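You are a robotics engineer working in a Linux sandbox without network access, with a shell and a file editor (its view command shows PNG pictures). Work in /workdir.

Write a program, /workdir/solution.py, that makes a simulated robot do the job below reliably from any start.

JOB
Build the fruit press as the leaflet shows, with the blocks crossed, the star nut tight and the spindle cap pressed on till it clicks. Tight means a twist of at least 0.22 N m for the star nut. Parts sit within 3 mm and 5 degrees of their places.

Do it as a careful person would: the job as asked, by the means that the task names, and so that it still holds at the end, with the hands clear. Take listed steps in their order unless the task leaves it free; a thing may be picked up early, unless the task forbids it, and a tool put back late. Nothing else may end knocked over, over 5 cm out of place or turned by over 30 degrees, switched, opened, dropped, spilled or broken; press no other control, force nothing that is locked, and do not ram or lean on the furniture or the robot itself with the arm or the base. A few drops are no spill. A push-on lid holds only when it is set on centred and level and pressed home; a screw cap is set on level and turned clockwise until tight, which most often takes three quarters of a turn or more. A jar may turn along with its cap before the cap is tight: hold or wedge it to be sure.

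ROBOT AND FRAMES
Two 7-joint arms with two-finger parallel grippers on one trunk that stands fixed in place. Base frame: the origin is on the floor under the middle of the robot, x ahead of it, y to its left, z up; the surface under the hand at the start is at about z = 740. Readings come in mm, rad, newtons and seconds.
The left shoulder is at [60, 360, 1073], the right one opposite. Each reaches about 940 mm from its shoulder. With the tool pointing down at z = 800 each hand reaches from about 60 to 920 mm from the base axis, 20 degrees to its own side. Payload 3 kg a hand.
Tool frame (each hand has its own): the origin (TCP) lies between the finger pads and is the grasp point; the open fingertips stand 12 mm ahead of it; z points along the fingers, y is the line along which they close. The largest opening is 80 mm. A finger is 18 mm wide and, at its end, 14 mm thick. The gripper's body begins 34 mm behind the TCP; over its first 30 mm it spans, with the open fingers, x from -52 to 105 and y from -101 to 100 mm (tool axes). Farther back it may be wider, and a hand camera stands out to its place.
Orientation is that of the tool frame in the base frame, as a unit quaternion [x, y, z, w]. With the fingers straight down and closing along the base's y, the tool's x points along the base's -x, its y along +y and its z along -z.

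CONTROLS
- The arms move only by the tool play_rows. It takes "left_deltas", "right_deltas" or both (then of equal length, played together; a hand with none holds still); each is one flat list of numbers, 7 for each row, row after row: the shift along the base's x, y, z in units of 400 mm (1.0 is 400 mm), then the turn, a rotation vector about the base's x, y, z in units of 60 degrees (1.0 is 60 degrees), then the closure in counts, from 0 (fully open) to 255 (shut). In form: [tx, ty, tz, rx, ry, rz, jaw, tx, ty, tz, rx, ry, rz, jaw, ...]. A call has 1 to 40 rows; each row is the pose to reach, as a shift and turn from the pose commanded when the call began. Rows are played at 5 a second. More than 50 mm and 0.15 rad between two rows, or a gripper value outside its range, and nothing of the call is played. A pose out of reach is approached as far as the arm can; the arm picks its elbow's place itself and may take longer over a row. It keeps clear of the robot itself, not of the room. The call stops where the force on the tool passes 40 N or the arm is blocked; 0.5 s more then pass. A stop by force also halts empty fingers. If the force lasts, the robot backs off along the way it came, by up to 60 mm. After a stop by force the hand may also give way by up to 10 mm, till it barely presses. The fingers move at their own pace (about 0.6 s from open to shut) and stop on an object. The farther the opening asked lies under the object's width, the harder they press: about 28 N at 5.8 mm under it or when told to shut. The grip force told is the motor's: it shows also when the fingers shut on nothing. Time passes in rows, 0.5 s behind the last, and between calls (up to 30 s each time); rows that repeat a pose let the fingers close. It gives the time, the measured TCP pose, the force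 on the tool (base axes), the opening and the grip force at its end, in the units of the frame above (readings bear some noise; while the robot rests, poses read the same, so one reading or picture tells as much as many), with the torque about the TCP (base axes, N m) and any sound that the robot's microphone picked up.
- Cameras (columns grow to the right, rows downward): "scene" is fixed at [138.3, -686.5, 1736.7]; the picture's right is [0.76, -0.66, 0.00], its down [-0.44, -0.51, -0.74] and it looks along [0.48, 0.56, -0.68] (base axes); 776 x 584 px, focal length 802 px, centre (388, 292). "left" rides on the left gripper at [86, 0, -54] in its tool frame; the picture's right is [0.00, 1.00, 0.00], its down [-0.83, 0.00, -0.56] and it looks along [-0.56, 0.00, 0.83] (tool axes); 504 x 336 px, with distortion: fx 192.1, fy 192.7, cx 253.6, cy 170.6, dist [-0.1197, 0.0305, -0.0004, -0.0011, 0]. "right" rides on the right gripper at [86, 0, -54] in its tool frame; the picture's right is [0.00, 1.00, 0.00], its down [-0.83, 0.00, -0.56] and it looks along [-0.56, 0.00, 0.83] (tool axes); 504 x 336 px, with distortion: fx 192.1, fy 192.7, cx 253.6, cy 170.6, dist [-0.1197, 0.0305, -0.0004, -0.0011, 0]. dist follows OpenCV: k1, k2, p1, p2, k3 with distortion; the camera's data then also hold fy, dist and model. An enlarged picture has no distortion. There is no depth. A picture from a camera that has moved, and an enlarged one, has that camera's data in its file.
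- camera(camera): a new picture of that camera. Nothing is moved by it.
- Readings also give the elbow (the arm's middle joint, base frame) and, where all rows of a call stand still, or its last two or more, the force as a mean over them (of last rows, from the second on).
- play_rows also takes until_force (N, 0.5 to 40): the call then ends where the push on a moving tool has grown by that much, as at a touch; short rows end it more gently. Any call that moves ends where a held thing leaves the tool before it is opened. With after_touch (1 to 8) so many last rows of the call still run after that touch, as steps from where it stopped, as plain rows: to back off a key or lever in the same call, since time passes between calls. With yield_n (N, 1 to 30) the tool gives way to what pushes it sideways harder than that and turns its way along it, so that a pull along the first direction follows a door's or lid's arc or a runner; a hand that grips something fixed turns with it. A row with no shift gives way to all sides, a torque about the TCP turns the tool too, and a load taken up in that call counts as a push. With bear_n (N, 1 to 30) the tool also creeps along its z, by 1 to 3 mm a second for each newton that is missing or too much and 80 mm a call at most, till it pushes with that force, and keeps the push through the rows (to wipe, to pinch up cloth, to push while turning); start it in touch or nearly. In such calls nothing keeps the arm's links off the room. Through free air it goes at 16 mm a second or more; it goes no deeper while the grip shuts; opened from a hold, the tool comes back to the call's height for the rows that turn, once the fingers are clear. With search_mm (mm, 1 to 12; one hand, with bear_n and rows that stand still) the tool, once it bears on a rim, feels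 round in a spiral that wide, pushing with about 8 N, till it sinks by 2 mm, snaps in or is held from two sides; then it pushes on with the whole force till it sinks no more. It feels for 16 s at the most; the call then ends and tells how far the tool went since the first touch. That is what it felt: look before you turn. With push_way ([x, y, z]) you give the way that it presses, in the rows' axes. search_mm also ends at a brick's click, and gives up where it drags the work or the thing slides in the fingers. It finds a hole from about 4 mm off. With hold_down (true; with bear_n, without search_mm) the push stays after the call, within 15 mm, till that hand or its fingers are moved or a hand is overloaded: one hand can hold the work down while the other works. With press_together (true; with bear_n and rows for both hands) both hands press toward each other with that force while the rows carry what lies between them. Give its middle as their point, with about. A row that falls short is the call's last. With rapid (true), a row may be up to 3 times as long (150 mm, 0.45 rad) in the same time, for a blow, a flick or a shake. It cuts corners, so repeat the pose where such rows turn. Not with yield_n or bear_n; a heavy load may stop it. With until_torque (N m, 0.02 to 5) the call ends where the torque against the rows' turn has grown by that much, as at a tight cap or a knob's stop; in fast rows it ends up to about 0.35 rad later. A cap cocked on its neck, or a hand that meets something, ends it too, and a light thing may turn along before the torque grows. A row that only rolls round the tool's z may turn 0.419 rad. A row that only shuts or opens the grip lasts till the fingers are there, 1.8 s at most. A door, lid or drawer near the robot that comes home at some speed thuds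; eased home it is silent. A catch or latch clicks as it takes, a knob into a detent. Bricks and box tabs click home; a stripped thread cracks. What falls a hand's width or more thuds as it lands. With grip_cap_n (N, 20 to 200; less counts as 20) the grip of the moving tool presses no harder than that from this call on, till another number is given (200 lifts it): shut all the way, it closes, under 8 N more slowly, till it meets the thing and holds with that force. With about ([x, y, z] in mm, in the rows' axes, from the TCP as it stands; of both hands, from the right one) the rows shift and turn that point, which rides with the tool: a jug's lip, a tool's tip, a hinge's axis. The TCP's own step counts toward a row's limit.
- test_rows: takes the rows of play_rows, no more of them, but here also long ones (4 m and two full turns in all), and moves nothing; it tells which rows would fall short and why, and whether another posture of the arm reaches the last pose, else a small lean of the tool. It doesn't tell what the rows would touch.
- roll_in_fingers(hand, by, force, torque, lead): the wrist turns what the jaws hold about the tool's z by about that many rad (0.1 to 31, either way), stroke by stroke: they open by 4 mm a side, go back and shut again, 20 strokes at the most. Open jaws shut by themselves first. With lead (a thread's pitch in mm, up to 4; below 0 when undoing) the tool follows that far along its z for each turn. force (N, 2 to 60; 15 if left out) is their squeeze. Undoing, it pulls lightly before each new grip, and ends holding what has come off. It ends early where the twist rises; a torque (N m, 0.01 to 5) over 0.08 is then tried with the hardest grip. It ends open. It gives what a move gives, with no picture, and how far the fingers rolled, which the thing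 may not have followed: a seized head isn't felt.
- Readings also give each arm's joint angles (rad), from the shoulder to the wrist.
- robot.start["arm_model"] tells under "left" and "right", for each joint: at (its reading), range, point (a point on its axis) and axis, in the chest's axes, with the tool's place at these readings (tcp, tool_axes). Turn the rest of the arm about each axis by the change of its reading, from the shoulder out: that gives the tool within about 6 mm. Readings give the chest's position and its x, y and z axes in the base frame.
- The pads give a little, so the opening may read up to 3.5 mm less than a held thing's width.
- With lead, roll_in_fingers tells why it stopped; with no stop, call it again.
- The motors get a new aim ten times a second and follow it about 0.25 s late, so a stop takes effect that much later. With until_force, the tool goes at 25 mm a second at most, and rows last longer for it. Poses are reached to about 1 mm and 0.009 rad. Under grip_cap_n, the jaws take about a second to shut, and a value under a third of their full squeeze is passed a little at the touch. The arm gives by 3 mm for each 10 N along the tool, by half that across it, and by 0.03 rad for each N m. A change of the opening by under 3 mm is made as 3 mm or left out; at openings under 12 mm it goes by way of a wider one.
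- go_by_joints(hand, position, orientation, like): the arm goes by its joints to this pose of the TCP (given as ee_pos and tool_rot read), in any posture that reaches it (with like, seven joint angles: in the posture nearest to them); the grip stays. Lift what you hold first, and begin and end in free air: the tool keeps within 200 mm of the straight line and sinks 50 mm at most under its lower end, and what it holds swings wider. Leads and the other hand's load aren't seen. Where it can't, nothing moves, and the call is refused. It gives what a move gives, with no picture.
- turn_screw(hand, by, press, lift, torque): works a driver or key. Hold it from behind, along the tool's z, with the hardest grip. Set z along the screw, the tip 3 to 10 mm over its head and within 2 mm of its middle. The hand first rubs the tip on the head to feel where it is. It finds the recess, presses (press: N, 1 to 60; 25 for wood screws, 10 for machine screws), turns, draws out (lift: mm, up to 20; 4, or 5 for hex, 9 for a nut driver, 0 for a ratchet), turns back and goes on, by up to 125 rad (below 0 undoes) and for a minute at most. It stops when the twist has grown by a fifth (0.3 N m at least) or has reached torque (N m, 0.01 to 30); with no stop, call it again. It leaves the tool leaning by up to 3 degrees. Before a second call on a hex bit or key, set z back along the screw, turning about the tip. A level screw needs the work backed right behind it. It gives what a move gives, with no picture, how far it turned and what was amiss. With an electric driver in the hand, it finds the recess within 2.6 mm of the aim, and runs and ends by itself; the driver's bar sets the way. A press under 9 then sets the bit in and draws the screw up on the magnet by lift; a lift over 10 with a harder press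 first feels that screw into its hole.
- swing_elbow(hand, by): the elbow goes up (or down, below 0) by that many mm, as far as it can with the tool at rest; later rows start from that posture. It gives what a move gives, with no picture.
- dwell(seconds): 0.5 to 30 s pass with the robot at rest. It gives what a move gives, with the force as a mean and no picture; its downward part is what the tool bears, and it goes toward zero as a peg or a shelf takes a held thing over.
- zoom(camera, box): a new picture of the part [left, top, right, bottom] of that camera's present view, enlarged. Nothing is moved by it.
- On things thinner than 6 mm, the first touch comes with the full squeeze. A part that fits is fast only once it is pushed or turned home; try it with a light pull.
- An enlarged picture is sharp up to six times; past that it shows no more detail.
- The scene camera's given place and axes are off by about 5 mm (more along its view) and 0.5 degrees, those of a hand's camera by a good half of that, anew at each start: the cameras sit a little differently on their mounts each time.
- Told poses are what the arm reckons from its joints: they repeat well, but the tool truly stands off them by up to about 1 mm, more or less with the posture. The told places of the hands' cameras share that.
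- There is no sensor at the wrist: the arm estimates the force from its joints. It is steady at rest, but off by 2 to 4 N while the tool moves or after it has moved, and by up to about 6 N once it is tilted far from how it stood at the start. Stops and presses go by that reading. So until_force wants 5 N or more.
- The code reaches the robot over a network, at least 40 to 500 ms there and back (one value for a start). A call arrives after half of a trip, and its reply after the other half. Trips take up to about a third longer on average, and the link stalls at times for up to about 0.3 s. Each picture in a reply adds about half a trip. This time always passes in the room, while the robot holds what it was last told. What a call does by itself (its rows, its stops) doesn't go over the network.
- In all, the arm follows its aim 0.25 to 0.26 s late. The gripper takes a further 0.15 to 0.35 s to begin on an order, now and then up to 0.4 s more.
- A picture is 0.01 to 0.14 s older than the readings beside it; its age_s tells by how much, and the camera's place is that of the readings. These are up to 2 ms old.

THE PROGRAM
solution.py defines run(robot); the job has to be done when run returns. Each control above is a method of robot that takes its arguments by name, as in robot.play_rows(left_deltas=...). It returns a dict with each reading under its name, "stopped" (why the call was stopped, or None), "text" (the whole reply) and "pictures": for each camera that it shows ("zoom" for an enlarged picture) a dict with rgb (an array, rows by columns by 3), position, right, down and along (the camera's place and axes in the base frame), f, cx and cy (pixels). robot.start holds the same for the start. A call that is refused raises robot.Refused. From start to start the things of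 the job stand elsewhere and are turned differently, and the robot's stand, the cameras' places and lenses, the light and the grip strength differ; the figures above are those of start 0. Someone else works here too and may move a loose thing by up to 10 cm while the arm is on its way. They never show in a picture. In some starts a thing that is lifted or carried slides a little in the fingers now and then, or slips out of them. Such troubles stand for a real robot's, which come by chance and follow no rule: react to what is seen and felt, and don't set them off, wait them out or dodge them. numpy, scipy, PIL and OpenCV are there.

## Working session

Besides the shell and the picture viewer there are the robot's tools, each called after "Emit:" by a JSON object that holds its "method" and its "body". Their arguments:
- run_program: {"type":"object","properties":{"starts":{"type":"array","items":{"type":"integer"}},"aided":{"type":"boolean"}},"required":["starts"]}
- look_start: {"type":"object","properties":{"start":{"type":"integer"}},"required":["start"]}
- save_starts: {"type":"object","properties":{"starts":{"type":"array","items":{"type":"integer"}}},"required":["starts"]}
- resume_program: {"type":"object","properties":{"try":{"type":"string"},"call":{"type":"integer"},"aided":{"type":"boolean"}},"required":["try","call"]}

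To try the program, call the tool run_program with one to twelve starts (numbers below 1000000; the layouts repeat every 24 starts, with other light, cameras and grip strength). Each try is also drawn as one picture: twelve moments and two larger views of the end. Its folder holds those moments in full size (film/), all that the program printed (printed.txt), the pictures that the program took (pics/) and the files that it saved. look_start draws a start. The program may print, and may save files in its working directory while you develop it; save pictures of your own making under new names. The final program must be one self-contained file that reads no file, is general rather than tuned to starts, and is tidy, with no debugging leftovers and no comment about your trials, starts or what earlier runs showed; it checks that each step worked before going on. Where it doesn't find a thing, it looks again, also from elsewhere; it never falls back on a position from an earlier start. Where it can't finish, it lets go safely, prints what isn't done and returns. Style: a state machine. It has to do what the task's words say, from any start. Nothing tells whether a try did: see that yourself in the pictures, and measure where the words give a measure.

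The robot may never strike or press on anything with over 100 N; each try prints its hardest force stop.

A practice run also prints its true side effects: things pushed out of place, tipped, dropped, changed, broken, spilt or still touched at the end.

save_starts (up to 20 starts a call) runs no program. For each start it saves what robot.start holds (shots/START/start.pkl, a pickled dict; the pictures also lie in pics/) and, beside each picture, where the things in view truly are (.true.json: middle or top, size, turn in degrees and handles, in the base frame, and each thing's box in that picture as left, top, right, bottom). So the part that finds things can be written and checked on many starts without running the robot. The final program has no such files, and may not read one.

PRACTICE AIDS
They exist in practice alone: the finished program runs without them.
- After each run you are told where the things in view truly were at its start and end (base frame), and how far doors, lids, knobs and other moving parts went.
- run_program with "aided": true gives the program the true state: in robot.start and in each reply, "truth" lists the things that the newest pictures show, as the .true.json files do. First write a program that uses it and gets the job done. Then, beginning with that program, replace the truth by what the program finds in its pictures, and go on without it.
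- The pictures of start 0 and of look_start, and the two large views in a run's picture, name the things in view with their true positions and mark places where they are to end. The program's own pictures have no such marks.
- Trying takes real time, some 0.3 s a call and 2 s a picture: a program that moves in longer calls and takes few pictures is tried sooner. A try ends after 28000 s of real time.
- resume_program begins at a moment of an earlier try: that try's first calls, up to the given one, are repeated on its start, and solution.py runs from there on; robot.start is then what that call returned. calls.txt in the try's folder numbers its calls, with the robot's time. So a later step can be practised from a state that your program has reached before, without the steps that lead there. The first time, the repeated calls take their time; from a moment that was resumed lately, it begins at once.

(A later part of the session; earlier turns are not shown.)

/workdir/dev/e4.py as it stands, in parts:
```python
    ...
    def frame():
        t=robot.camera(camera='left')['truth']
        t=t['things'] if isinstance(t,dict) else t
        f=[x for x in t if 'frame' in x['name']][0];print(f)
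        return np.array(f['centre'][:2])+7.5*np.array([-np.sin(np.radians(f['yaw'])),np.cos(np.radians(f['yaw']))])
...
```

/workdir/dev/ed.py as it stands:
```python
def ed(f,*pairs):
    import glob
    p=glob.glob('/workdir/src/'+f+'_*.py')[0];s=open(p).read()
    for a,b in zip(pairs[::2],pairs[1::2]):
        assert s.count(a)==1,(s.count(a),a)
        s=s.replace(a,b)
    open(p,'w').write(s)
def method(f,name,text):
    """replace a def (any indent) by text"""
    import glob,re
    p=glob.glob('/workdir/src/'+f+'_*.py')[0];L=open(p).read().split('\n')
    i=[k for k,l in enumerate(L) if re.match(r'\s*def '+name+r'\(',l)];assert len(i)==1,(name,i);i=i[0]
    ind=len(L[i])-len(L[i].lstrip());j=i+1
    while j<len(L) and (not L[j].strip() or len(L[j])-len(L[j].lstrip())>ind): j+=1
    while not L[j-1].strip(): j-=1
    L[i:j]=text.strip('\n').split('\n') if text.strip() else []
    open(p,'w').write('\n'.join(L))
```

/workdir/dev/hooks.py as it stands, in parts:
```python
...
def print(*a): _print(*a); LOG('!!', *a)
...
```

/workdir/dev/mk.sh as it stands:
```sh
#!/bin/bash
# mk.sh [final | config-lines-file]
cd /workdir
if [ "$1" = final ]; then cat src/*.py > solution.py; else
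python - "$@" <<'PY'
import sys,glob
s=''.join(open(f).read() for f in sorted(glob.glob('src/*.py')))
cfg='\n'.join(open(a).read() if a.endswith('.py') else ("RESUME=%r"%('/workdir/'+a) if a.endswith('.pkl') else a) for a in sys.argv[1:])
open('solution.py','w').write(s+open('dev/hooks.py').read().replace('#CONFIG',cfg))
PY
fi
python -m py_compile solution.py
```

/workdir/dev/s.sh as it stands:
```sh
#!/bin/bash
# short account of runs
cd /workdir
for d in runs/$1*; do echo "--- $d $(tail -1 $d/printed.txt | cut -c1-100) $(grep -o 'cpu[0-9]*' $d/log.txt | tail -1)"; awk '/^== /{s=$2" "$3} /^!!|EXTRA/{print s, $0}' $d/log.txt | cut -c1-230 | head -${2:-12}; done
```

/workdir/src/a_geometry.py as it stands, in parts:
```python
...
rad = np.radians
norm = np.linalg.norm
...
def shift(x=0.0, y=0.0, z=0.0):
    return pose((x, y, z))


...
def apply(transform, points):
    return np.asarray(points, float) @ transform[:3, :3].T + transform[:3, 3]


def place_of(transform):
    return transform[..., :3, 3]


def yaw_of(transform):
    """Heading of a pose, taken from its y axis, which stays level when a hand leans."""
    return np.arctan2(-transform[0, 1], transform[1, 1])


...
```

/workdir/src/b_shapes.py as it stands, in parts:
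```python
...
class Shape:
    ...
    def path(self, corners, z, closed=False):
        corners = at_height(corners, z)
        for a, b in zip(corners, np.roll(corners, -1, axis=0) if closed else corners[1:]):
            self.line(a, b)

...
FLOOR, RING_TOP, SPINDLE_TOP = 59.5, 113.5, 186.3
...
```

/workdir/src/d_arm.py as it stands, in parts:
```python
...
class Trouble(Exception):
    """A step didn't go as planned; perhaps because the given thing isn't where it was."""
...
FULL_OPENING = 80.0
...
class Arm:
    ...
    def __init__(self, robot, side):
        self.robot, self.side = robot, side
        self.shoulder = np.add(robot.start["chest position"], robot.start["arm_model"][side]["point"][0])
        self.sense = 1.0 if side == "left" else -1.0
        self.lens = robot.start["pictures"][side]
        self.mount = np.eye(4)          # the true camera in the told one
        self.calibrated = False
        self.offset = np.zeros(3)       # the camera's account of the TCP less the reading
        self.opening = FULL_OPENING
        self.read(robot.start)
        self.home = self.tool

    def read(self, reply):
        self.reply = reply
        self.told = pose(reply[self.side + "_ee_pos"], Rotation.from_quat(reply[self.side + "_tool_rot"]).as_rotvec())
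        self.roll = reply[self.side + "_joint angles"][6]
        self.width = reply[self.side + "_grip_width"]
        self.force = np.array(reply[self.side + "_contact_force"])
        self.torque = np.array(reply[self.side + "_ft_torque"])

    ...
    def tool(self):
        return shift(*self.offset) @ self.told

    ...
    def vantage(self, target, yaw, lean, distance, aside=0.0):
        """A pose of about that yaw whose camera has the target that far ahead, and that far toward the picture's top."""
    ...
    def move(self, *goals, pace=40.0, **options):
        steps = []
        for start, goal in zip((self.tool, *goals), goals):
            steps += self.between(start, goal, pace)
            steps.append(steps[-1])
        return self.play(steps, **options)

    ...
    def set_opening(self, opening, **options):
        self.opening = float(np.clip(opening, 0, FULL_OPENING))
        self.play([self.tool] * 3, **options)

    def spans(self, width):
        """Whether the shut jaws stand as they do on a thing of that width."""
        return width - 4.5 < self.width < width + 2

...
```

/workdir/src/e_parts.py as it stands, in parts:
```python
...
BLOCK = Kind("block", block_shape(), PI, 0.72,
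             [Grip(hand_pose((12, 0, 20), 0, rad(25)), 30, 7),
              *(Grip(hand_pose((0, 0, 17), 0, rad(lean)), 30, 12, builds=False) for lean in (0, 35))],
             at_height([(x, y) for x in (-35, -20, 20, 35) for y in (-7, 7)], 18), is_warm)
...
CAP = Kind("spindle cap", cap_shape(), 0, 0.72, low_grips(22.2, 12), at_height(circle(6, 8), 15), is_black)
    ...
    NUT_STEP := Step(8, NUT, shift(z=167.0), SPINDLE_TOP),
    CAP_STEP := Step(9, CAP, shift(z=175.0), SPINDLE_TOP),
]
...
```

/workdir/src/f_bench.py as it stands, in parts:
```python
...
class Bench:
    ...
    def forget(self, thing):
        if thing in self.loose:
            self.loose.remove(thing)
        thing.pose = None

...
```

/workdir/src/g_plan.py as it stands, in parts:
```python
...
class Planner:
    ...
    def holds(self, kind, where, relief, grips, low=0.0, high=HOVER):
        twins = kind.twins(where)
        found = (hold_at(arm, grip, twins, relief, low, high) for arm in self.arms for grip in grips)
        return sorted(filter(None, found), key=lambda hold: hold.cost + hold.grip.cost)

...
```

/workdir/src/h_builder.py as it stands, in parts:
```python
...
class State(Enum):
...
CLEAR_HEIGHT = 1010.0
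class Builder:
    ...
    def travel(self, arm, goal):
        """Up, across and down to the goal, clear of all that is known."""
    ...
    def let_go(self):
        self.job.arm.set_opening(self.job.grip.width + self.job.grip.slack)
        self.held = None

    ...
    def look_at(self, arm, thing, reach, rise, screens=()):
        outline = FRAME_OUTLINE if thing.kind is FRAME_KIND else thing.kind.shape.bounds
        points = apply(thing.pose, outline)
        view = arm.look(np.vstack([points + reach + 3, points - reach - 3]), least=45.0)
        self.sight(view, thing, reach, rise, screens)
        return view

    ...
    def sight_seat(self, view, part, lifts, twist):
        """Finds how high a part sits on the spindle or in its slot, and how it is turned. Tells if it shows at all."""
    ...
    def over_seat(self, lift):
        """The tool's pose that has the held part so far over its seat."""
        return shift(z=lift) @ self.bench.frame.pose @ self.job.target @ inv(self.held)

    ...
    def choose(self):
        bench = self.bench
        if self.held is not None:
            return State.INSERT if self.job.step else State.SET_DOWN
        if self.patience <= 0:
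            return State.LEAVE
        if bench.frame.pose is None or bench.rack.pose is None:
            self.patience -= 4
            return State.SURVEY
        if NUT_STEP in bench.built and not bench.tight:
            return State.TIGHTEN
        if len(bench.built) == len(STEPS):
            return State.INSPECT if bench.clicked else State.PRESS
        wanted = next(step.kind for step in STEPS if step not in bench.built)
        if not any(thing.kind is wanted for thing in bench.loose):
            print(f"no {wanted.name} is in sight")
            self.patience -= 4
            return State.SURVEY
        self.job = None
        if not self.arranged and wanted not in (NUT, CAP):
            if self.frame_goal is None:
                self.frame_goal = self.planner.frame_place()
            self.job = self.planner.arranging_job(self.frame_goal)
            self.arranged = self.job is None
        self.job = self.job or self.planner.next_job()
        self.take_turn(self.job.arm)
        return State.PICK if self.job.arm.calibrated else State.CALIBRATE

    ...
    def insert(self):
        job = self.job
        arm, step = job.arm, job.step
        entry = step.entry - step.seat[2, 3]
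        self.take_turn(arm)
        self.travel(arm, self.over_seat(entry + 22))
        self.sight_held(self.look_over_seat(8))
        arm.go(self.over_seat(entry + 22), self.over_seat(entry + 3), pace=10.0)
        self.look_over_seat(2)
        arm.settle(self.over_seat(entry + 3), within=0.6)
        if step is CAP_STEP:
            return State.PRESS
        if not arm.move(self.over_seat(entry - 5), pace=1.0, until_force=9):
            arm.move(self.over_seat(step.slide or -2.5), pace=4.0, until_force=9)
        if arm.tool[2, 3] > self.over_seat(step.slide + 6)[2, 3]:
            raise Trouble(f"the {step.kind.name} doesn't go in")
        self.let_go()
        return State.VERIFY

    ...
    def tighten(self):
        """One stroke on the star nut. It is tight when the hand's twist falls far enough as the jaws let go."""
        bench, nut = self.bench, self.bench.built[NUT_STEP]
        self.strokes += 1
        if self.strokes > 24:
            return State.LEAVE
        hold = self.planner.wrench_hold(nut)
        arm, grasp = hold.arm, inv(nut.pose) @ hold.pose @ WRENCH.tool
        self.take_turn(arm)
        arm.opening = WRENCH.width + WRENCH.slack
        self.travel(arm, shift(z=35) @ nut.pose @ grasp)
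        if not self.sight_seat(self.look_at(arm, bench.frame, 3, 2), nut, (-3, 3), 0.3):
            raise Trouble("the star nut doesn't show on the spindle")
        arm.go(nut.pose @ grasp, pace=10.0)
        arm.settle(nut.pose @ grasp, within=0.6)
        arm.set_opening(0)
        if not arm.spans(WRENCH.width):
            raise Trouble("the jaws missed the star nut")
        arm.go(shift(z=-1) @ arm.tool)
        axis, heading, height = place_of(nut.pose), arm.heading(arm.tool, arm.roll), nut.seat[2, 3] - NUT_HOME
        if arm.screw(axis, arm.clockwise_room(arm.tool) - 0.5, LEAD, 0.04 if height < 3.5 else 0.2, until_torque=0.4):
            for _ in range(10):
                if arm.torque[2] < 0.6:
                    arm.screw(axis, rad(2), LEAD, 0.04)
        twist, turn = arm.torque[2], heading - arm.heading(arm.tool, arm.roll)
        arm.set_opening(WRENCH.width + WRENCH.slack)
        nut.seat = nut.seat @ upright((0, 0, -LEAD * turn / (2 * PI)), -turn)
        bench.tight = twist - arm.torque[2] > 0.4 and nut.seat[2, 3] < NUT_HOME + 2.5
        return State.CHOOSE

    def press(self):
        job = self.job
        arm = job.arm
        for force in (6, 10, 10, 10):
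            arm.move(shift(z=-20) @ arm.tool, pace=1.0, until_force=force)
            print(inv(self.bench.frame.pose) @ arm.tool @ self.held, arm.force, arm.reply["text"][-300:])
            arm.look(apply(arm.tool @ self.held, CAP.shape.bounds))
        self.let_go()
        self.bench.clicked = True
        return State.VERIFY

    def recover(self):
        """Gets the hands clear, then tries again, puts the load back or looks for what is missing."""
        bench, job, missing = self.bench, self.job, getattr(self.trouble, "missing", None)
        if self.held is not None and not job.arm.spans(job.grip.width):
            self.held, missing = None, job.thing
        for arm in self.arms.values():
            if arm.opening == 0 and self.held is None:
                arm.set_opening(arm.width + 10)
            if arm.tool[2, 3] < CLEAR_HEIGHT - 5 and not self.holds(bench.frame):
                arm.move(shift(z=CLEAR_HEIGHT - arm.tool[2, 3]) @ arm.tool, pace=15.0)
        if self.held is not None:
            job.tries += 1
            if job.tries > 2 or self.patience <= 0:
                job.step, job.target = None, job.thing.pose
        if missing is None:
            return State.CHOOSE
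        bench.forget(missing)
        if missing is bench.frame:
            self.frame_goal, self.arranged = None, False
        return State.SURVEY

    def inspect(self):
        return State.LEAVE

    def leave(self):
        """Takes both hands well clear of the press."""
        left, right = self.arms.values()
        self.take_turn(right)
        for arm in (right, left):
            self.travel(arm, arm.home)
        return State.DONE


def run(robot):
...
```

View /workdir/runs/022_start5/film.png

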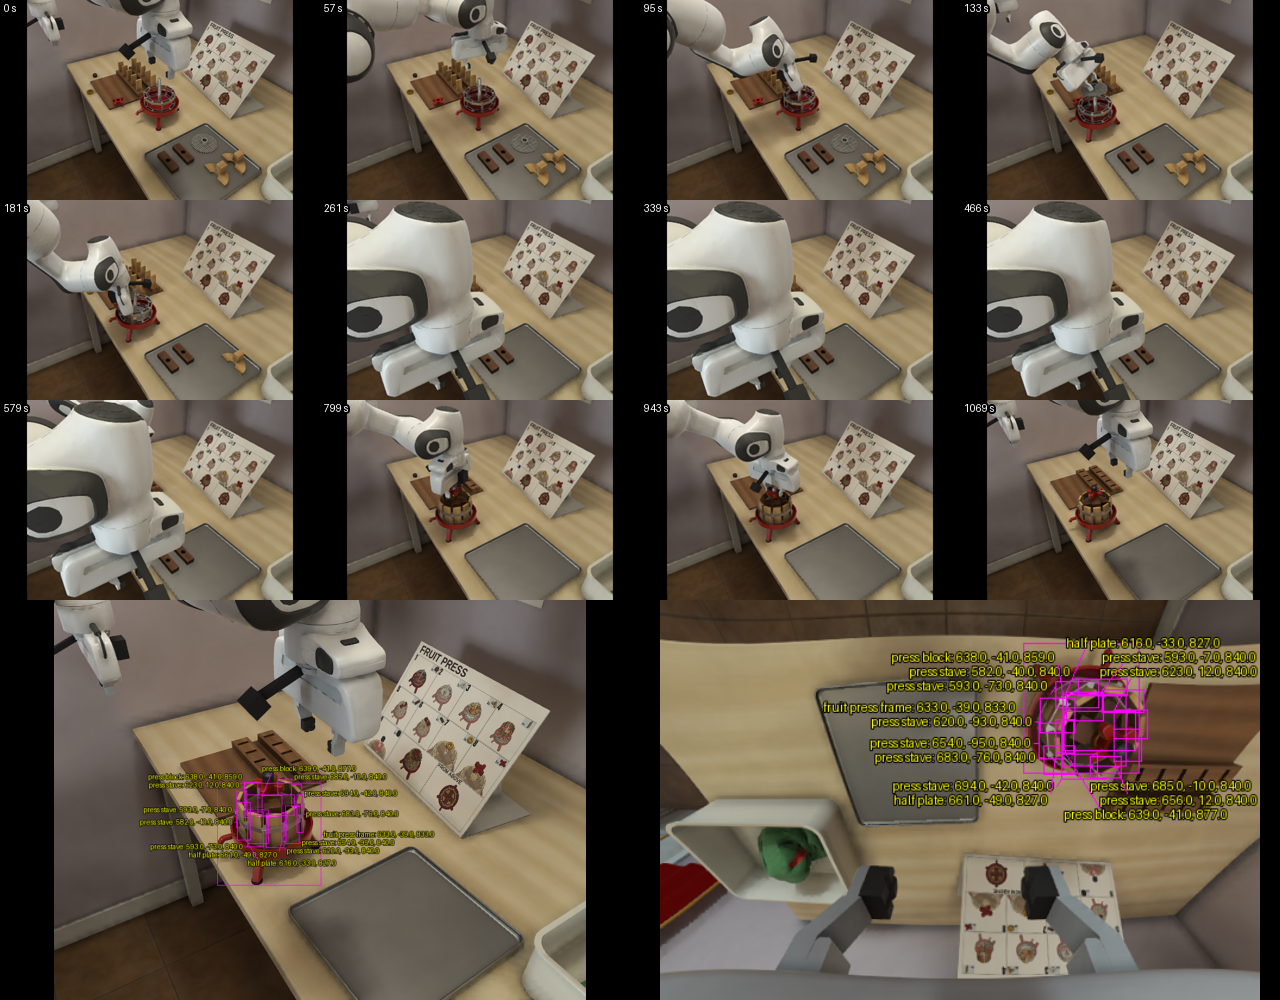

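```bash
cd /workdir; dev/s.sh 022; grep -E "LETGO|SEAT" runs/022_start5/log.txt | cut -c1-150 | grep LETGO; awk '/== TIGHTEN/{f=1} f' runs/022_start5/log.txt | grep -v "fit #" | cut -c1-210
```

```text
--- runs/022_start5 built 18 calls 546 t 1069.0 cpu171
PRESS #531 !! [[  0.26  -0.97   0.     0.23]
PRESS #531     EXTRA ['heard: snap']
PRESS #531 !! [[  0.26  -0.97   0.    -0.42]
PRESS #531 !! [[  0.26  -0.97   0.    -0.19]
PRESS #531 !! [[  0.26  -0.97   0.    -0.25]
LEAVE #542 !! The fruit press is built.
   LETGO drain plate (0.3 0.2 30.9|-0.1 -0.1 -0.0) roll -1.18 -1.49 stretch 567
   LETGO half plate (0.3 0.1 -0.9|0.2 -0.2 -0.2) roll -2.07 -2.18 stretch 526
   LETGO half plate (0.4 0.6 -0.6|0.1 -0.2 -0.2) roll 0.52 0.78 stretch 629
   LETGO stave (-0.6 0.1 0.3|-0.1 -0.1 -0.5) roll -0.97 -1.43 stretch 565
   LETGO stave (-0.2 -0.3 0.2|-0.1 -0.0 0.0) roll -1.41 -1.92 stretch 597
   LETGO stave (-0.0 0.1 0.1|0.0 0.1 -0.2) roll -0.70 -0.90 stretch 662
   LETGO stave (0.1 0.6 0.0|0.4 -0.0 -0.1) roll -1.67 -2.62 stretch 533
   LETGO stave (0.6 -1.0 -0.0|-0.1 -0.4 -0.2) roll -1.22 -1.99 stretch 502
   LETGO stave (-0.4 -0.4 0.3|-0.1 0.1 0.1) roll -1.81 -2.84 stretch 500
   LETGO stave (-0.3 0.1 0.1|0.2 0.4 0.1) roll -1.18 -1.44 stretch 677
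   LETGO stave (-0.2 0.3 0.4|0.0 -0.1 0.1) roll 1.33 1.85 stretch 609
   LETGO stave (0.7 0.1 0.2|-0.1 -0.3 0.2) roll -3.22 -3.60 stretch 497
   LETGO stave (0.6 -0.1 0.3|0.1 -0.1 -0.2) roll -3.28 -3.81 stretch 541
   LETGO block (0.2 -0.2 1.0|0.3 0.1 0.2) roll -1.62 -2.12 stretch 516
   LETGO block (0.4 -0.2 1.2|0.0 -0.0 -0.2) roll -0.54 -0.68 stretch 658
   LETGO washer (0.5 -0.6 0.5|-0.1 -0.1 -0.1) roll -1.08 -1.50 stretch 620
   LETGO star nut (-0.3 1.2 0.9|0.5 0.2 0.1) roll -0.88 -1.26 stretch 637
   LETGO spindle cap (0.2 0.2 3.0|0.2 0.0 0.2) roll -1.11 -1.51 stretch 622
== TIGHTEN #424 t775 cpu165
  #425 t779 l rows 15  -> [429.3, 460.5, 1059.7] F[2.5, 1.4, -2.2] T[-0.15, 0.11, -0.1] w67.7 g0 E[   5  276 1384]  
  #426 t783 r rows 17  -> [637.8, -44.2, 958.2] F[0.9, 0.8, -0.7] T[-0.1, 0.03, -0.04] w59.5 g0 E[ 244 -257 1322]  
   SEAT star nut True (-0.0 0.0 167.2|-0.0 0.0 89.5) (-0.0 -0.0 -0.7|0.0 -0.0 -0.8)
  #428 t785 r rows 5  -> [638.7, -40.3, 924.2] F[-0.5, 1.8, -0.1] T[-0.26, 0.03, -0.18] w59.5 g0 E[ 255 -250 1311]  
  #429 t786 r rows 2  -> [638.6, -40.3, 924.3] F[-0.6, 1.7, 0.0] T[-0.25, 0.02, -0.16] w59.5 g0 E[ 255 -250 1311]  
  #430 t786 r rows 2  -> [638.2, -41.1, 924.1] F[-0.2, 1.8, -1.4] T[-0.25, -0.06, -0.19] w59.5 g0 E[ 256 -250 1310]  
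  #431 t788 r rows 3  -> [638.5, -40.9, 924.3] F[-1.0, 1.7, 1.7] T[-0.24, -0.13, -0.24] w35.4 g26 E[ 254 -247 1310]  
  #432 t789 r rows 2  -> [638.5, -40.9, 924.3] F[-1.2, 1.6, 1.6] T[-0.24, -0.15, -0.24] w35.4 g26 E[ 254 -247 1310]  
  #433 t794 r rows 15 {'until_torque': 0.4} -> [638.4, -40.9, 923.5] F[-3.5, 0.6, 4.7] T[-0.35, 0.04, -0.07] w35.4 g26 E[ 224 -194 1302]  
  #434 t797 r rows 11 {'until_torque': 0.4} -> [638.4, -40.8, 923.1] F[-1.3, 1.7, 5.5] T[-0.25, 0.02, -0.04] w35.4 g26 E[ 203 -154 1282]  
  #435 t799 r rows 3  -> [638.4, -40.8, 923.0] F[0.3, 2.3, 0.7] T[-0.2, 0.01, -0.06] w59.5 g0 E[ 203 -154 1282]  
== CHOOSE #435 t799 cpu165
== TIGHTEN #435 t799 cpu165
  #436 t804 r rows 24  -> [638.7, -41.4, 952.9] F[0.0, -0.1, -1.1] T[-0.01, 0.06, -0.12] w59.5 g0 E[ 228 -221 1316]  
  #437 t808 r rows 16  -> [639.6, -41.7, 955.8] F[0.3, 0.7, -0.9] T[-0.3, -0.04, -0.12] w59.5 g0 E[ 243 -249 1320]  
   SEAT star nut True (0.0 -0.0 165.7|0.0 -0.0 -175.6) (0.0 -0.0 0.0|-0.0 0.0 -0.8)
  #439 t810 r rows 5  -> [637.8, -40.6, 922.8] F[0.7, 1.1, -0.6] T[-0.19, 0.03, -0.01] w59.5 g0 E[ 251 -244 1311]  
  #440 t811 r rows 2  -> [638.7, -41.1, 922.6] F[0.7, 1.4, -0.2] T[-0.21, 0.05, 0.0] w59.5 g0 E[ 252 -244 1311]  
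  #441 t812 r rows 3  -> [638.4, -40.9, 922.5] F[0.0, 1.8, -0.9] T[-0.17, 0.11, -0.01] w35.7 g26 E[ 252 -244 1311]  
  #442 t814 r rows 2  -> [638.5, -40.9, 922.5] F[-2.5, 1.6, 1.4] T[-0.18, 0.1, -0.01] w35.7 g26 E[ 252 -244 1310]  
  #443 t817 r rows 14 {'until_torque': 0.4} -> [638.5, -41.1, 921.9] F[-2.4, 4.1, 2.0] T[-0.34, 0.15, -0.03] w35.7 g26 E[ 225 -194 1301]  
  #444 t820 r rows 12 {'until_torque': 0.4} -> [638.6, -40.8, 921.3] F[-4.4, 3.4, 2.2] T[-0.45, -0.06, -0.05] w35.7 g26 E[ 200 -147 1277]  
  #445 t822 r rows 3  -> [638.6, -40.8, 921.3] F[-0.2, 2.1, 0.4] T[-0.38, -0.02, -0.05] w59.5 g0 E[ 200 -147 1277]  
== CHOOSE #445 t822 cpu166
== TIGHTEN #445 t822 cpu166
  #446 t827 r rows 24  -> [639.5, -42.1, 952.3] F[0.2, 0.1, -0.5] T[-0.12, -0.05, -0.13] w59.5 g0 E[ 225 -216 1315]  
  #447 t831 r rows 16  -> [639.7, -41.4, 955.2] F[0.3, 2.5, -1.0] T[-0.25, 0.03, -0.03] w59.5 g0 E[ 241 -246 1320]  
   SEAT star nut True (0.0 -0.0 164.4|-0.0 -0.0 -85.9) (0.0 -0.0 0.1|-0.0 -0.0 -0.4)
  #449 t833 r rows 5  -> [638.7, -41.6, 921.3] F[-0.6, 1.4, -0.3] T[-0.12, -0.02, -0.19] w59.5 g0 E[ 250 -240 1310]  
  #450 t835 r rows 3  -> [638.5, -41.2, 921.4] F[0.0, 1.7, -0.3] T[-0.14, 0.02, -0.16] w35.7 g26 E[ 250 -240 1310]  
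  #451 t836 r rows 2  -> [638.5, -41.2, 921.4] F[0.1, 1.2, 2.0] T[-0.12, 0.07, -0.15] w35.7 g26 E[ 250 -240 1310]  
  #452 t840 r rows 14 {'until_torque': 0.4} -> [638.6, -40.9, 920.5] F[-0.1, 1.1, 2.9] T[-0.17, -0.14, -0.15] w35.7 g26 E[ 222 -187 1298]  
  #453 t843 r rows 12 {'until_torque': 0.4} -> [638.7, -40.9, 920.0] F[-4.0, 2.0, 2.9] T[-0.09, -0.05, -0.08] w35.7 g26 E[ 197 -139 1271]  
  #454 t844 r rows 3  -> [638.7, -40.9, 920.0] F[-1.1, 0.9, -0.1] T[-0.12, -0.06, -0.06] w59.5 g0 E[ 196 -139 1271]  
== CHOOSE #454 t844 cpu166
== TIGHTEN #454 t844 cpu166
  #455 t850 r rows 24  -> [639.0, -41.6, 950.5] F[0.8, 0.2, 0.4] T[-0.04, 0.16, -0.02] w59.5 g0 E[ 223 -210 1313]  
  #456 t854 r rows 16  -> [639.0, -41.3, 953.6] F[-0.3, 1.5, -0.5] T[-0.16, -0.04, -0.08] w59.5 g0 E[ 240 -243 1319]  
   SEAT star nut True (0.0 -0.0 162.9|-0.0 -0.0 3.8) (-0.0 0.0 0.1|0.0 0.0 -0.7)
  #458 t856 r rows 5  -> [638.6, -41.2, 919.7] F[-0.3, 2.9, 1.7] T[-0.35, -0.13, -0.08] w59.5 g0 E[ 247 -233 1309]  
  #459 t858 r rows 3  -> [638.5, -40.8, 919.7] F[-1.0, 2.9, 1.8] T[-0.33, -0.19, -0.02] w35.7 g26 E[ 247 -233 1309]  
  #460 t859 r rows 2  -> [638.5, -40.8, 919.7] F[-1.4, 2.6, 4.5] T[-0.35, -0.17, -0.01] w35.7 g25 E[ 247 -233 1309]  
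  #461 t862 r rows 14 {'until_torque': 0.4} -> [638.6, -41.0, 918.9] F[-3.1, 2.0, 4.2] T[-0.29, -0.07, -0.08] w35.7 g26 E[ 219 -180 1295]  
  #462 t865 r rows 12 {'until_torque': 0.4} -> [638.4, -40.9, 918.3] F[2.8, 4.1, 2.8] T[-0.17, 0.07, -0.14] w35.7 g26 E[ 193 -132 1265]  
  #463 t867 r rows 3  -> [638.5, -40.9, 918.3] F[0.3, 1.0, 0.9] T[-0.13, 0.02, -0.12] w59.5 g0 E[ 193 -132 1265]  
== CHOOSE #463 t867 cpu167
== TIGHTEN #463 t867 cpu167
  #464 t872 r rows 24  -> [638.9, -41.6, 950.1] F[0.1, 2.9, -0.4] T[-0.3, 0.13, -0.05] w59.5 g0 E[ 219 -203 1311]  
  #465 t876 r rows 16  -> [638.6, -42.1, 952.1] F[-1.2, 3.0, 0.6] T[-0.43, -0.05, -0.11] w59.5 g0 E[ 236 -237 1319]  
   SEAT star nut True (0.0 -0.0 161.6|-0.0 0.0 93.7) (0.0 0.0 0.1|0.0 0.0 -0.4)
  #467 t878 r rows 5  -> [638.3, -41.2, 918.8] F[-2.9, 2.2, 1.6] T[-0.25, -0.36, -0.09] w59.5 g0 E[ 245 -230 1308]  
  #468 t880 r rows 3  -> [638.3, -41.1, 918.8] F[-2.0, 2.2, 1.3] T[-0.22, -0.25, -0.05] w35.4 g26 E[ 245 -229 1308]  
  #469 t881 r rows 2  -> [638.3, -41.1, 918.8] F[-2.4, 1.9, 3.7] T[-0.25, -0.24, -0.05] w35.4 g25 E[ 245 -230 1308]  
  #470 t884 r rows 14 {'until_torque': 0.4} -> [638.5, -40.9, 918.1] F[-2.5, -1.3, 5.0] T[-0.08, 0.04, -0.08] w35.4 g26 E[ 216 -174 1291]  
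  #471 t887 r rows 12 {'until_torque': 0.4} -> [638.3, -40.9, 917.4] F[-0.8, 0.8, 4.0] T[-0.26, -0.12, -0.06] w35.4 g25 E[ 191 -127 1261]  
  #472 t888 r rows 3  -> [638.3, -41.0, 916.4] F[-0.7, 0.7, 0.7] T[-0.27, -0.09, -0.04] w59.5 g0 E[ 191 -127 1261]  
== CHOOSE #472 t888 cpu167
== TIGHTEN #472 t888 cpu167
  #473 t894 r rows 24  -> [639.3, -41.1, 949.4] F[0.6, 0.2, 1.2] T[-0.08, 0.04, -0.11] w59.5 g0 E[ 218 -197 1308]  
  #474 t898 r rows 16  -> [639.4, -41.0, 951.4] F[1.0, 1.4, -0.1] T[-0.25, 0.21, -0.1] w59.5 g0 E[ 235 -231 1317]  
   SEAT star nut True (0.0 -0.0 160.1|0.0 -0.0 -175.6) (0.0 0.0 0.1|-0.0 0.0 -0.3)
  #476 t900 r rows 5  -> [639.1, -41.4, 917.2] F[-0.7, 1.0, -0.8] T[-0.21, 0.02, -0.06] w59.5 g0 E[ 244 -226 1307]  
  #477 t900 r rows 2  -> [638.0, -40.5, 917.6] F[-0.6, 0.9, -1.3] T[-0.18, 0.02, -0.07] w59.5 g0 E[ 243 -226 1307]  
  #478 t901 r rows 2  -> [639.0, -41.0, 916.9] F[-0.2, 0.1, -0.3] T[-0.09, 0.0, -0.08] w59.5 g0 E[ 244 -225 1307]  
  #479 t903 r rows 3  -> [638.7, -41.1, 916.8] F[-1.6, -0.1, 0.2] T[-0.06, -0.01, -0.11] w35.7 g26 E[ 244 -225 1307]  
  #480 t904 r rows 2  -> [638.7, -41.1, 916.8] F[-1.1, -0.2, 2.5] T[-0.06, -0.01, -0.11] w35.7 g26 E[ 244 -225 1307]  
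  #481 t907 r rows 14 {'until_torque': 0.4} -> [638.5, -40.9, 916.1] F[0.8, 2.3, 2.8] T[-0.39, 0.05, -0.05] w35.7 g26 E[ 212 -167 1288]  
  #482 t910 r rows 12 {'until_torque': 0.4} -> [638.2, -41.0, 915.7] F[1.6, -0.5, 3.0] T[-0.03, 0.3, -0.03] w35.7 g26 E[ 188 -121 1255]  
  #483 t912 r rows 3  -> [638.9, -40.5, 914.2] F[-0.7, -0.3, 1.7] T[-0.01, 0.08, -0.09] w59.5 g0 E[ 189 -120 1254]  
== CHOOSE #483 t912 cpu167
== TIGHTEN #483 t912 cpu167
  #484 t917 r rows 24  -> [638.7, -41.6, 948.1] F[-0.4, 0.9, 0.1] T[-0.16, 0.07, -0.15] w59.5 g0 E[ 215 -193 1307]  
  #485 t921 r rows 16  -> [638.4, -40.6, 950.1] F[-1.0, 1.7, -1.2] T[-0.2, -0.07, -0.12] w59.5 g0 E[ 234 -229 1317]  
   SEAT star nut True (0.0 -0.0 158.7|-0.0 -0.0 -85.9) (-0.0 0.0 0.0|0.0 0.0 -0.7)
  #487 t923 r rows 5  -> [638.7, -41.5, 916.0] F[-1.9, 2.2, 0.6] T[-0.23, -0.24, -0.08] w59.5 g0 E[ 241 -221 1306]  
  #488 t925 r rows 3  -> [638.5, -41.0, 916.1] F[-1.2, 2.2, -0.3] T[-0.18, -0.23, -0.04] w35.4 g26 E[ 241 -220 1306]  
  #489 t926 r rows 2  -> [638.5, -41.0, 916.1] F[-1.7, 1.5, 2.3] T[-0.17, -0.22, -0.04] w35.4 g25 E[ 241 -220 1306]  
  #490 t934 r rows 40 {'until_torque': 0.4} -> [638.5, -41.0, 915.6] F[-2.3, 1.0, 6.1] T[-0.39, 0.35, -0.06] w35.4 g25 E[ 224 -189 1297]  
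  #491 t943 r rows 40 {'until_torque': 0.4} -> [638.7, -41.1, 915.2] F[-0.3, 1.3, 4.0] T[-0.29, 0.27, -0.01] w35.4 g25 E[ 204 -151 1278]  
  #492 t952 r rows 40 {'until_torque': 0.4} -> [638.7, -41.1, 914.8] F[-3.6, 3.6, 2.9] T[-0.54, 0.41, 0.01] w35.4 g25 E[ 186 -116 1249]  
  #493 t953 r rows 3  -> [638.9, -41.2, 913.8] F[-0.4, 1.1, 0.7] T[-0.2, -0.16, 0.0] w59.2 g0 E[ 187 -116 1249]  
== CHOOSE #493 t953 cpu168
== TIGHTEN #493 t953 cpu168
  #494 t959 r rows 24  -> [638.7, -40.8, 946.4] F[-1.0, 1.1, 1.0] T[-0.16, -0.08, -0.22] w59.2 g0 E[ 213 -187 1304]  
  #495 t962 r rows 16  -> [638.5, -40.7, 949.0] F[0.1, 1.8, -1.1] T[-0.16, -0.01, 0.01] w59.2 g0 E[ 232 -225 1316]  
   SEAT star nut True (0.0 -0.0 157.3|-0.0 -0.0 4.3) (-0.0 0.0 0.1|-0.0 -0.0 -0.4)
  #497 t964 r rows 5  -> [639.1, -41.7, 914.3] F[2.2, 1.9, 1.0] T[-0.2, 0.17, -0.05] w59.2 g0 E[ 240 -215 1304]  
  #498 t965 r rows 2  -> [638.3, -40.6, 914.2] F[2.0, 0.8, -1.0] T[-0.11, 0.12, -0.06] w59.2 g0 E[ 240 -215 1304]  
  #499 t967 r rows 3  -> [638.5, -40.9, 914.3] F[2.8, -0.3, -0.8] T[-0.29, -0.04, -0.11] w35.7 g26 E[ 240 -215 1304]  
  #500 t968 r rows 2  -> [638.5, -40.9, 914.3] F[1.6, -0.3, 1.6] T[-0.25, 0.07, -0.1] w35.7 g26 E[ 240 -215 1304]  
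  #501 t976 r rows 40 {'until_torque': 0.4} -> [638.5, -40.9, 913.8] F[0.2, 2.9, 4.6] T[-0.6, 0.38, 0.1] w35.4 g26 E[ 223 -185 1295]  
  #502 t985 r rows 40 {'until_torque': 0.4} -> [638.5, -41.1, 913.2] F[2.1, 0.4, 2.7] T[-0.03, 0.08, -0.05] w35.4 g26 E[ 203 -146 1275]  
  #503 t994 r rows 40 {'until_torque': 0.4} -> [638.5, -41.1, 912.7] F[1.9, 1.9, 1.0] T[0.07, -0.36, -0.07] w35.4 g26 E[ 185 -111 1244]  
  #504 t995 r rows 3  -> [638.5, -41.0, 911.7] F[0.2, 1.8, 0.3] T[-0.18, 0.06, -0.12] w59.5 g0 E[ 185 -111 1244]  
== CHOOSE #504 t995 cpu168
== TIGHTEN #504 t995 cpu168
  #505 t1001 r rows 24  -> [638.3, -40.8, 945.7] F[-0.5, 1.1, -0.1] T[-0.17, -0.12, -0.16] w59.5 g0 E[ 209 -182 1303]  
  #506 t1004 r rows 16  -> [638.8, -40.9, 948.1] F[-0.6, 1.6, 0.8] T[-0.21, -0.07, -0.13] w59.5 g0 E[ 231 -223 1315]  
   SEAT star nut True (0.0 -0.0 156.0|-0.0 0.0 94.3) (0.0 0.0 0.2|-0.0 0.0 -0.7)
  #508 t1006 r rows 5  -> [638.3, -40.6, 913.0] F[-0.7, 1.2, 1.1] T[-0.21, -0.11, -0.09] w59.5 g0 E[ 237 -211 1303]  
  #509 t1008 r rows 3  -> [638.5, -41.0, 912.0] F[-1.0, 1.1, 1.2] T[-0.06, -0.08, -0.02] w35.7 g25 E[ 238 -211 1303]  
  #510 t1009 r rows 2  -> [638.5, -41.0, 912.0] F[-1.0, 1.1, 1.3] T[-0.14, -0.35, -0.11] w35.7 g26 E[ 238 -211 1303]  
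  #511 t1015 r rows 40 {'until_torque': 0.4} -> [638.5, -41.0, 911.9] F[1.8, 1.1, 0.1] T[0.18, 0.07, -0.14] w35.4 g25 E[ 233 -200 1300] row 14 (right hand): the torque grew by the amount asked; t 
  #512 t1016 r rows 3  -> [638.5, -41.0, 911.9] F[-1.2, 0.1, 1.3] T[-0.48, -0.03, 0.15] w35.4 g25 E[ 232 -200 1300]  
  #513 t1017 r rows 3  -> [638.5, -41.0, 911.9] F[0.9, 1.0, -0.1] T[-0.33, 0.2, 0.41] w35.4 g25 E[ 232 -199 1299]  
  #514 t1018 r rows 3  -> [638.5, -41.0, 911.9] F[-1.3, -1.4, 0.4] T[0.49, -0.35, 0.4] w35.4 g26 E[ 232 -199 1299]  
  #515 t1019 r rows 3  -> [638.5, -41.0, 911.9] F[1.5, 2.6, 0.4] T[-0.12, 0.09, 0.74] w35.4 g26 E[ 232 -199 1299]  
  #516 t1021 r rows 3  -> [638.5, -41.0, 911.8] F[-0.5, 1.1, -0.1] T[-0.13, -0.04, 0.07] w59.5 g0 E[ 231 -198 1299]  
== CHOOSE #516 t1021 cpu169
  #517 t1025 r rows 17  -> [429.1, -461.4, 1059.7] F[1.3, 1.2, -1.9] T[-0.27, 0.15, -0.08] w59.5 g0 E[ -39 -471 1364]  
== PICK #517 t1025 cpu169 spindle cap left grip 2 (621.8 414.3 742.0|0.0 0.0 0.0) -> (-0.0 -0.0 175.0|-0.0 0.0 75.0) cost 0.3
  #518 t1028 l rows 9  -> [622.4, 415.3, 817.7] F[2.0, 0.8, -1.1] T[-0.22, 0.1, 0.14] w33.7 g0 E[ 273  439 1308]  
  #520 t1029 l rows 4  -> [623.8, 414.5, 776.9] F[-0.2, -0.4, -1.3] T[-0.2, -0.26, 0.14] w33.7 g0 E[ 294  443 1285]  
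  #522 t1030 l rows 2  -> [622.6, 415.8, 776.1] F[3.0, 0.2, 0.3] T[-0.07, 0.15, 0.27] w33.7 g0 E[ 294  443 1285]  
  #523 t1031 l rows 2  -> [623.4, 415.0, 777.0] F[1.6, 1.3, 0.4] T[-0.25, 0.05, 0.14] w33.7 g0 E[ 294  444 1284]  
  #524 t1033 l rows 7 {'until_force': 8} -> [622.7, 415.8, 757.7] F[1.7, 0.8, -2.2] T[-0.13, 0.04, 0.17] w33.7 g0 E[ 304  444 1273]  
  #526 t1035 l rows 3  -> [622.7, 415.7, 757.7] F[1.7, 0.7, -2.3] T[-0.12, 0.05, 0.18] w21.1 g26 E[ 304  444 1273]  
  #527 t1037 l rows 5  -> [622.4, 415.8, 783.2] F[0.5, 0.5, -3.0] T[-0.19, -0.03, -0.01] w21.1 g26 E[ 291  442 1289]  
== INSERT #527 t1037 cpu170
  #528 t1041 l rows 19  -> [639.5, -38.9, 965.2] F[1.2, 0.7, -2.1] T[-0.08, 0.12, 0.06] w21.1 g26 E[ 307  275 1269]  
  #530 t1043 l rows 5  -> [637.8, -41.2, 946.0] F[0.8, 0.8, -1.7] T[-0.13, 0.06, 0.07] w21.1 g26 E[ 311  271 1262]  
== PRESS #531 t1043 cpu170
  #532 t1047 l rows 22 {'until_force': 6} -> [638.4, -41.3, 935.9] F[2.0, 1.9, 0.1] T[-0.32, 0.02, 0.1] w21.1 g26 E[ 313  270 1258] row 16 (left hand): the force on the tool changed by as muc 
!! [[  0.26  -0.97   0.     0.23]
 [  0.97   0.26  -0.     0.42]
 [ -0.     0.     1.   179.22]
 [  0.     0.     0.     1.  ]] [2.  1.9 0.1]  about the tool's z of: [2.618, -3.316]
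chest position: [0.0, 0.1, 1073.0]
chest axes: [[1.0, 0.0, 0.0], [0.0, 1.0, 0.0], [0.0, 0.0, 1.0]]
stopped in row 16 (left hand): the force on the tool changed by as much as was asked; the commanded pose now lies on the row's line, as far along as the tool got
  #534 t1049 l rows 22 {'until_force': 10} -> [638.3, -40.7, 934.7] F[0.5, 2.3, -2.3] T[-0.21, 0.03, 0.13] w21.1 g26 E[ 314  270 1258] row 7 (left hand): the force on the tool changed by as much 
    EXTRA ['heard: snap']
!! [[  0.26  -0.97   0.    -0.42]
 [  0.97   0.26   0.    -0.04]
 [ -0.     0.     1.   177.83]
 [  0.     0.     0.     1.  ]] [ 0.5  2.3 -2.3] tool's z of: [2.618, -3.316]
chest position: [0.0, 0.1, 1073.0]
chest axes: [[1.0, 0.0, 0.0], [0.0, 1.0, 0.0], [0.0, 0.0, 1.0]]
heard: snap
stopped in row 7 (left hand): the force on the tool changed by as much as was asked; the commanded pose now lies on the row's line, as far along as the tool got
  #536 t1051 l rows 22 {'until_force': 10} -> [638.3, -40.7, 934.7] F[1.7, 1.3, -1.7] T[-0.2, 0.05, 0.15] w21.1 g26 E[ 313  270 1258] row 7 (left hand): the force on the tool changed by as much 
!! [[  0.26  -0.97   0.    -0.19]
 [  0.97   0.26  -0.     0.22]
 [ -0.     0.     1.   178.02]
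 [  0.     0.     0.     1.  ]] [ 1.7  1.3 -1.7] n about the tool's z of: [2.618, -3.316]
chest position: [0.0, 0.1, 1073.0]
chest axes: [[1.0, 0.0, 0.0], [0.0, 1.0, 0.0], [0.0, 0.0, 1.0]]
stopped in row 7 (left hand): the force on the tool changed by as much as was asked; the commanded pose now lies on the row's line, as far along as the tool got
  #538 t1053 l rows 22 {'until_force': 10} -> [638.3, -40.7, 934.7] F[1.8, 1.4, -1.2] T[-0.2, 0.04, 0.13] w21.1 g26 E[ 313  270 1259] row 6 (left hand): the force on the tool changed by as much 
!! [[  0.26  -0.97   0.    -0.25]
 [  0.97   0.26  -0.     0.22]
 [ -0.     0.     1.   178.04]
 [  0.     0.     0.     1.  ]] [ 1.8  1.4 -1.2] n about the tool's z of: [2.618, -3.316]
chest position: [0.0, 0.1, 1073.0]
chest axes: [[1.0, 0.0, 0.0], [0.0, 1.0, 0.0], [0.0, 0.0, 1.0]]
stopped in row 6 (left hand): the force on the tool changed by as much as was asked; the commanded pose now lies on the row's line, as far along as the tool got
   LETGO spindle cap (0.2 0.2 3.0|0.2 0.0 0.2) roll -1.11 -1.51 stretch 622
  #540 t1055 l rows 3  -> [638.3, -40.7, 934.7] F[1.7, 0.8, -1.1] T[-0.21, 0.06, 0.11] w34.0 g0 E[ 313  270 1259]  
== VERIFY #540 t1055 cpu170
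  #541 t1057 l rows 5  -> [640.6, -36.4, 1037.5] F[1.5, 1.1, -1.1] T[-0.29, 0.14, 0.11] w34.0 g0 E[ 296  286 1286]  
   SEAT spindle cap True (-0.0 -0.0 177.5|-0.0 0.0 75.0) (-0.0 0.0 2.5|0.0 -0.0 -0.0)
== CHOOSE #542 t1057 cpu171
== INSPECT #542 t1057 cpu171
== LEAVE #542 t1057 cpu171
  #543 t1061 l rows 15  -> [429.7, 460.7, 1060.2] F[1.3, 0.1, -1.3] T[0.06, 0.16, 0.1] w34.0 g0 E[   4  279 1384]  
  #544 t1064 r rows 14  -> [638.0, -222.0, 1099.6] F[-1.4, -0.1, 0.5] T[0.02, -0.07, -0.04] w59.5 g0 E[ 174 -320 1376]  
  #545 t1068 l rows 14  -> [448.9, 262.0, 1033.1] F[-0.2, 1.4, -0.7] T[-0.22, 0.05, 0.18] w34.0 g0 E[ -11  195 1346]  
  #546 swing_elbow {'hand': 'left', 'by': 50.05358291642946} [0.8, 311.0, 1390.1]  ['t: 1069.0']
!! The fruit press is built.
```

```bash
cd /workdir; ls -l --time-style=full-iso runs/022_start5/st | awk '{print $7, $9}' | cut -c1-8,19- | awk 'NR%5==0' | tr '\n' ' '; ls -l --time-style=full-iso runs/022_start5/ | awk '{print $7,$9}'; uptime; du -sh runs; df -h /workdir | tail -1; tail -30 runs/022_start5/calls.txt | cut -c1-200 | head -8
```

```text
03:59:46 0023_choose.pkl 04:01:24 0049_insert.pkl 04:02:51 0080_verify.pkl 04:03:54 0102_pick.pkl 04:07:16 0136_choose.pkl 04:08:36 0157_pick.pkl 04:10:10 0188_insert.pkl 04:12:21 0218_verify.pkl 04:13:37 0241_choose.pkl 04:15:02 0263_pick.pkl 04:17:00 0298_insert.pkl 04:19:26 0330_verify.pkl 04:20:50 0352_choose.pkl 04:22:21 0370_pick.pkl 04:24:10 0397_insert.pkl 04:26:14 0422_verify.pkl 04:28:57 0445_choose.pkl 04:31:29 0463_tighten.pkl 04:37:06 0493_choose.pkl 04:41:11 0517_pick.pkl 04:42:28 0542_inspect.pkl  
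00:00:00.000000000 calls.txt
04:43:28.907222171 film
00:00:00.000000000 film.png
04:42:43.075220238 log.txt
04:42:28.679219630 ov
04:42:28.438098226 pics
04:42:43.075220238 printed.txt
03:57:32.472766842 solution.py
04:42:28.743474604 st
 04:44:06 up  4:47,  0 users,  load average: 0.00, 0.00, 0.00
1.5G	runs
/dev/vda        252G  2.9G   79G   4% /
517 1025.0 s play_rows
518 1027.5 s play_rows
519 1027.6 s zoom
520 1029.3 s play_rows
521 1029.4 s zoom
522 1030.4 s play_rows
523 1031.4 s play_rows
524 1033.3 s play_rows
```

```bash
cd /workdir; for d in runs/021_* runs/017_*; do echo $d $(ls -l --time-style=full-iso $d/st | awk 'NR>1{print $7, $9}' | cut -c1-8,19- | grep -v lens | sed -n '1p;$p'); done; python - <<'EOF'
import os,re,glob
import numpy as np
d='/workdir/runs/022_start5'
L=open(d+'/log.txt').read()
st=[(m[1],int(m[2]),float(m[3]),float(m[4])) for m in re.finditer(r'== (\w+) #(\d+) t(\d+) cpu(\d+)',L)]
calls=[l.split() for l in open(d+'/calls.txt') if l[0].isdigit()]
z={int(c[0]):c[3] for c in calls}
A=[];b=[];tot={}
for (n,c,t,cpu),(n2,c2,t2,cpu2) in zip(st,st[1:]):
    dt=os.path.getmtime(f'{d}/st/{c2:04d}_{n2.lower()}.pkl')-os.path.getmtime(f'{d}/st/{c:04d}_{n.lower()}.pkl')
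    nz=sum(z.get(k)=='zoom' for k in range(c+1,c2+1))
    A.append([nz,c2-c-nz,t2-t-(cpu2-cpu),cpu2-cpu]);b.append(dt);tot.setdefault(n,np.zeros(5));tot[n]+=[dt,*A[-1]]
print(np.linalg.lstsq(np.array(A),np.array(b),rcond=None)[0]);[print(k,v.round()) for k,v in tot.items()]
EOF
```

```text
runs/021_start0 03:19:30 0000_survey.pkl 03:46:46 0487_leave.pkl
runs/021_start1 03:19:30 0000_survey.pkl 03:43:48 0386_recover.pkl
runs/021_start2 03:19:30 0000_survey.pkl 03:47:03 0471_recover.pkl
runs/021_start4 03:19:29 0000_survey.pkl 03:41:17 0325_recover.pkl
runs/017_start0 02:08:56 0000_survey.pkl 02:10:07 0014_recover.pkl
runs/017_start5 02:08:57 0000_survey.pkl 02:28:06 0411_tighten.pkl
[-2.64856955 -4.60282318  5.11252157  2.14462816]
SURVEY [45.  4.  7. 10. 12.]
CHOOSE [32.  0.  5. 19.  2.]
CALIBRATE [197.  12.  12.  27.  68.]
PICK [604.  60. 139. 262.  57.]
SET_DOWN [57.  3. 12. 23.  2.]
INSERT [749.  36. 115. 264.  18.]
VERIFY [81. 18. 18. 27.  8.]
TIGHTEN [890.   9.  83. 242.   4.]
PRESS [41.  4.  5. 12.  0.]
INSPECT [0. 0. 0. 0. 0.]
```

```bash
cd /workdir; cat > dev/t.py <<'EOF'
exec(open('/workdir/dev/ed.py').read())
ed('e','CAP, shift(z=175.0)','CAP, shift(z=178.0)')
ed('d','''        self.opening = FULL_OPENING
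        self.read''','''        self.opening = FULL_OPENING
        self.heard = ""                 # the sounds during this arm's moves
        self.read''','''        self.reply = reply
''','''        self.reply = reply
        self.heard += str(reply.get("heard") or "")
''')
ed('h','''        if step is CAP_STEP:
            return State.PRESS
        if not arm.move''','''        arm.heard = ""
        if not arm.move''','''        if arm.tool[2, 3] > self.over_seat(step.slide + 6)[2, 3]:
            raise Trouble(f"the {step.kind.name} doesn't go in")
''','''        if arm.tool[2, 3] > self.over_seat(step.slide + 6)[2, 3] or not arm.spans(job.grip.width):
            raise Trouble(f"the {step.kind.name} doesn't go in")
        if step is CAP_STEP:
            return State.PRESS
''','''            return State.INSPECT if bench.clicked else State.PRESS
''','''            return State.INSPECT
''','until_torque=0.4):','until_torque=0.3):','if arm.torque[2] < 0.6:','if arm.torque[2] < 0.5:','twist - arm.torque[2] > 0.4 and','twist - arm.torque[2] > 0.36 and')
method('h','press','''
    def press(self):
        """Pushes the cap down on the spindle, harder each time, till it clicks."""
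        arm = self.job.arm
        for force in (12, 20, 30, None):
            self.bench.clicked = "snap" in arm.heard or "click" in arm.heard
            if self.bench.clicked:
                self.let_go()
                return State.VERIFY
            if force:
                arm.move(self.over_seat(-6), pace=1.0, until_force=force)
        raise Trouble("the cap doesn't click")
''')
method('h','recover','''
    def recover(self):
        """Gets the hands clear, then tries again, puts the load back or looks for what is missing."""
        bench, job, missing = self.bench, self.job, getattr(self.trouble, "missing", None)
        dropped_in = False
        if self.held is not None and not job.arm.spans(job.grip.width):
            dropped_in = job.step and norm(place_of(job.arm.tool - self.over_seat(0))[:2]) < 6
            self.held = None
        for arm in self.arms.values():
            if arm.opening == 0 and self.held is None:
                arm.set_opening(max(arm.width + 10, job.grip.width + job.grip.slack))
            if arm.tool[2, 3] < CLEAR_HEIGHT - 5 and not self.holds(bench.frame):
                arm.move(shift(z=CLEAR_HEIGHT - arm.tool[2, 3]) @ arm.tool, pace=15.0)
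        if self.held is not None:
            job.tries += 1
            if job.tries > 2 or self.patience <= 0:
                job.step, job.target = None, job.thing.pose
        if missing is None:
            return State.VERIFY if dropped_in else State.CHOOSE
        bench.forget(missing)
        if missing is bench.frame:
            self.frame_goal, self.arranged = None, False
        return State.SURVEY
''')
method('h','inspect','''
    def inspect(self):
        """A last look at the parts that can have turned or risen since they were built in."""
        bench, arm = self.bench, self.job.arm
        top = apply(bench.frame.pose, (0, 0, RING_TOP + 30))
        self.travel(arm, arm.vantage(top, yaw_of(arm.tool), rad(20), 200))
        view = self.look_at(arm, bench.frame, 3, 2)
        for step, part in bench.built.items():
            if step.kind in (BLOCK, CAP):
                self.sight_seat(view, part, (-3, 3), 0.16 if step.kind.period else 0)
        return State.LEAVE
''')
EOF
python dev/t.py; dev/mk.sh
```

```text
(no output)
```

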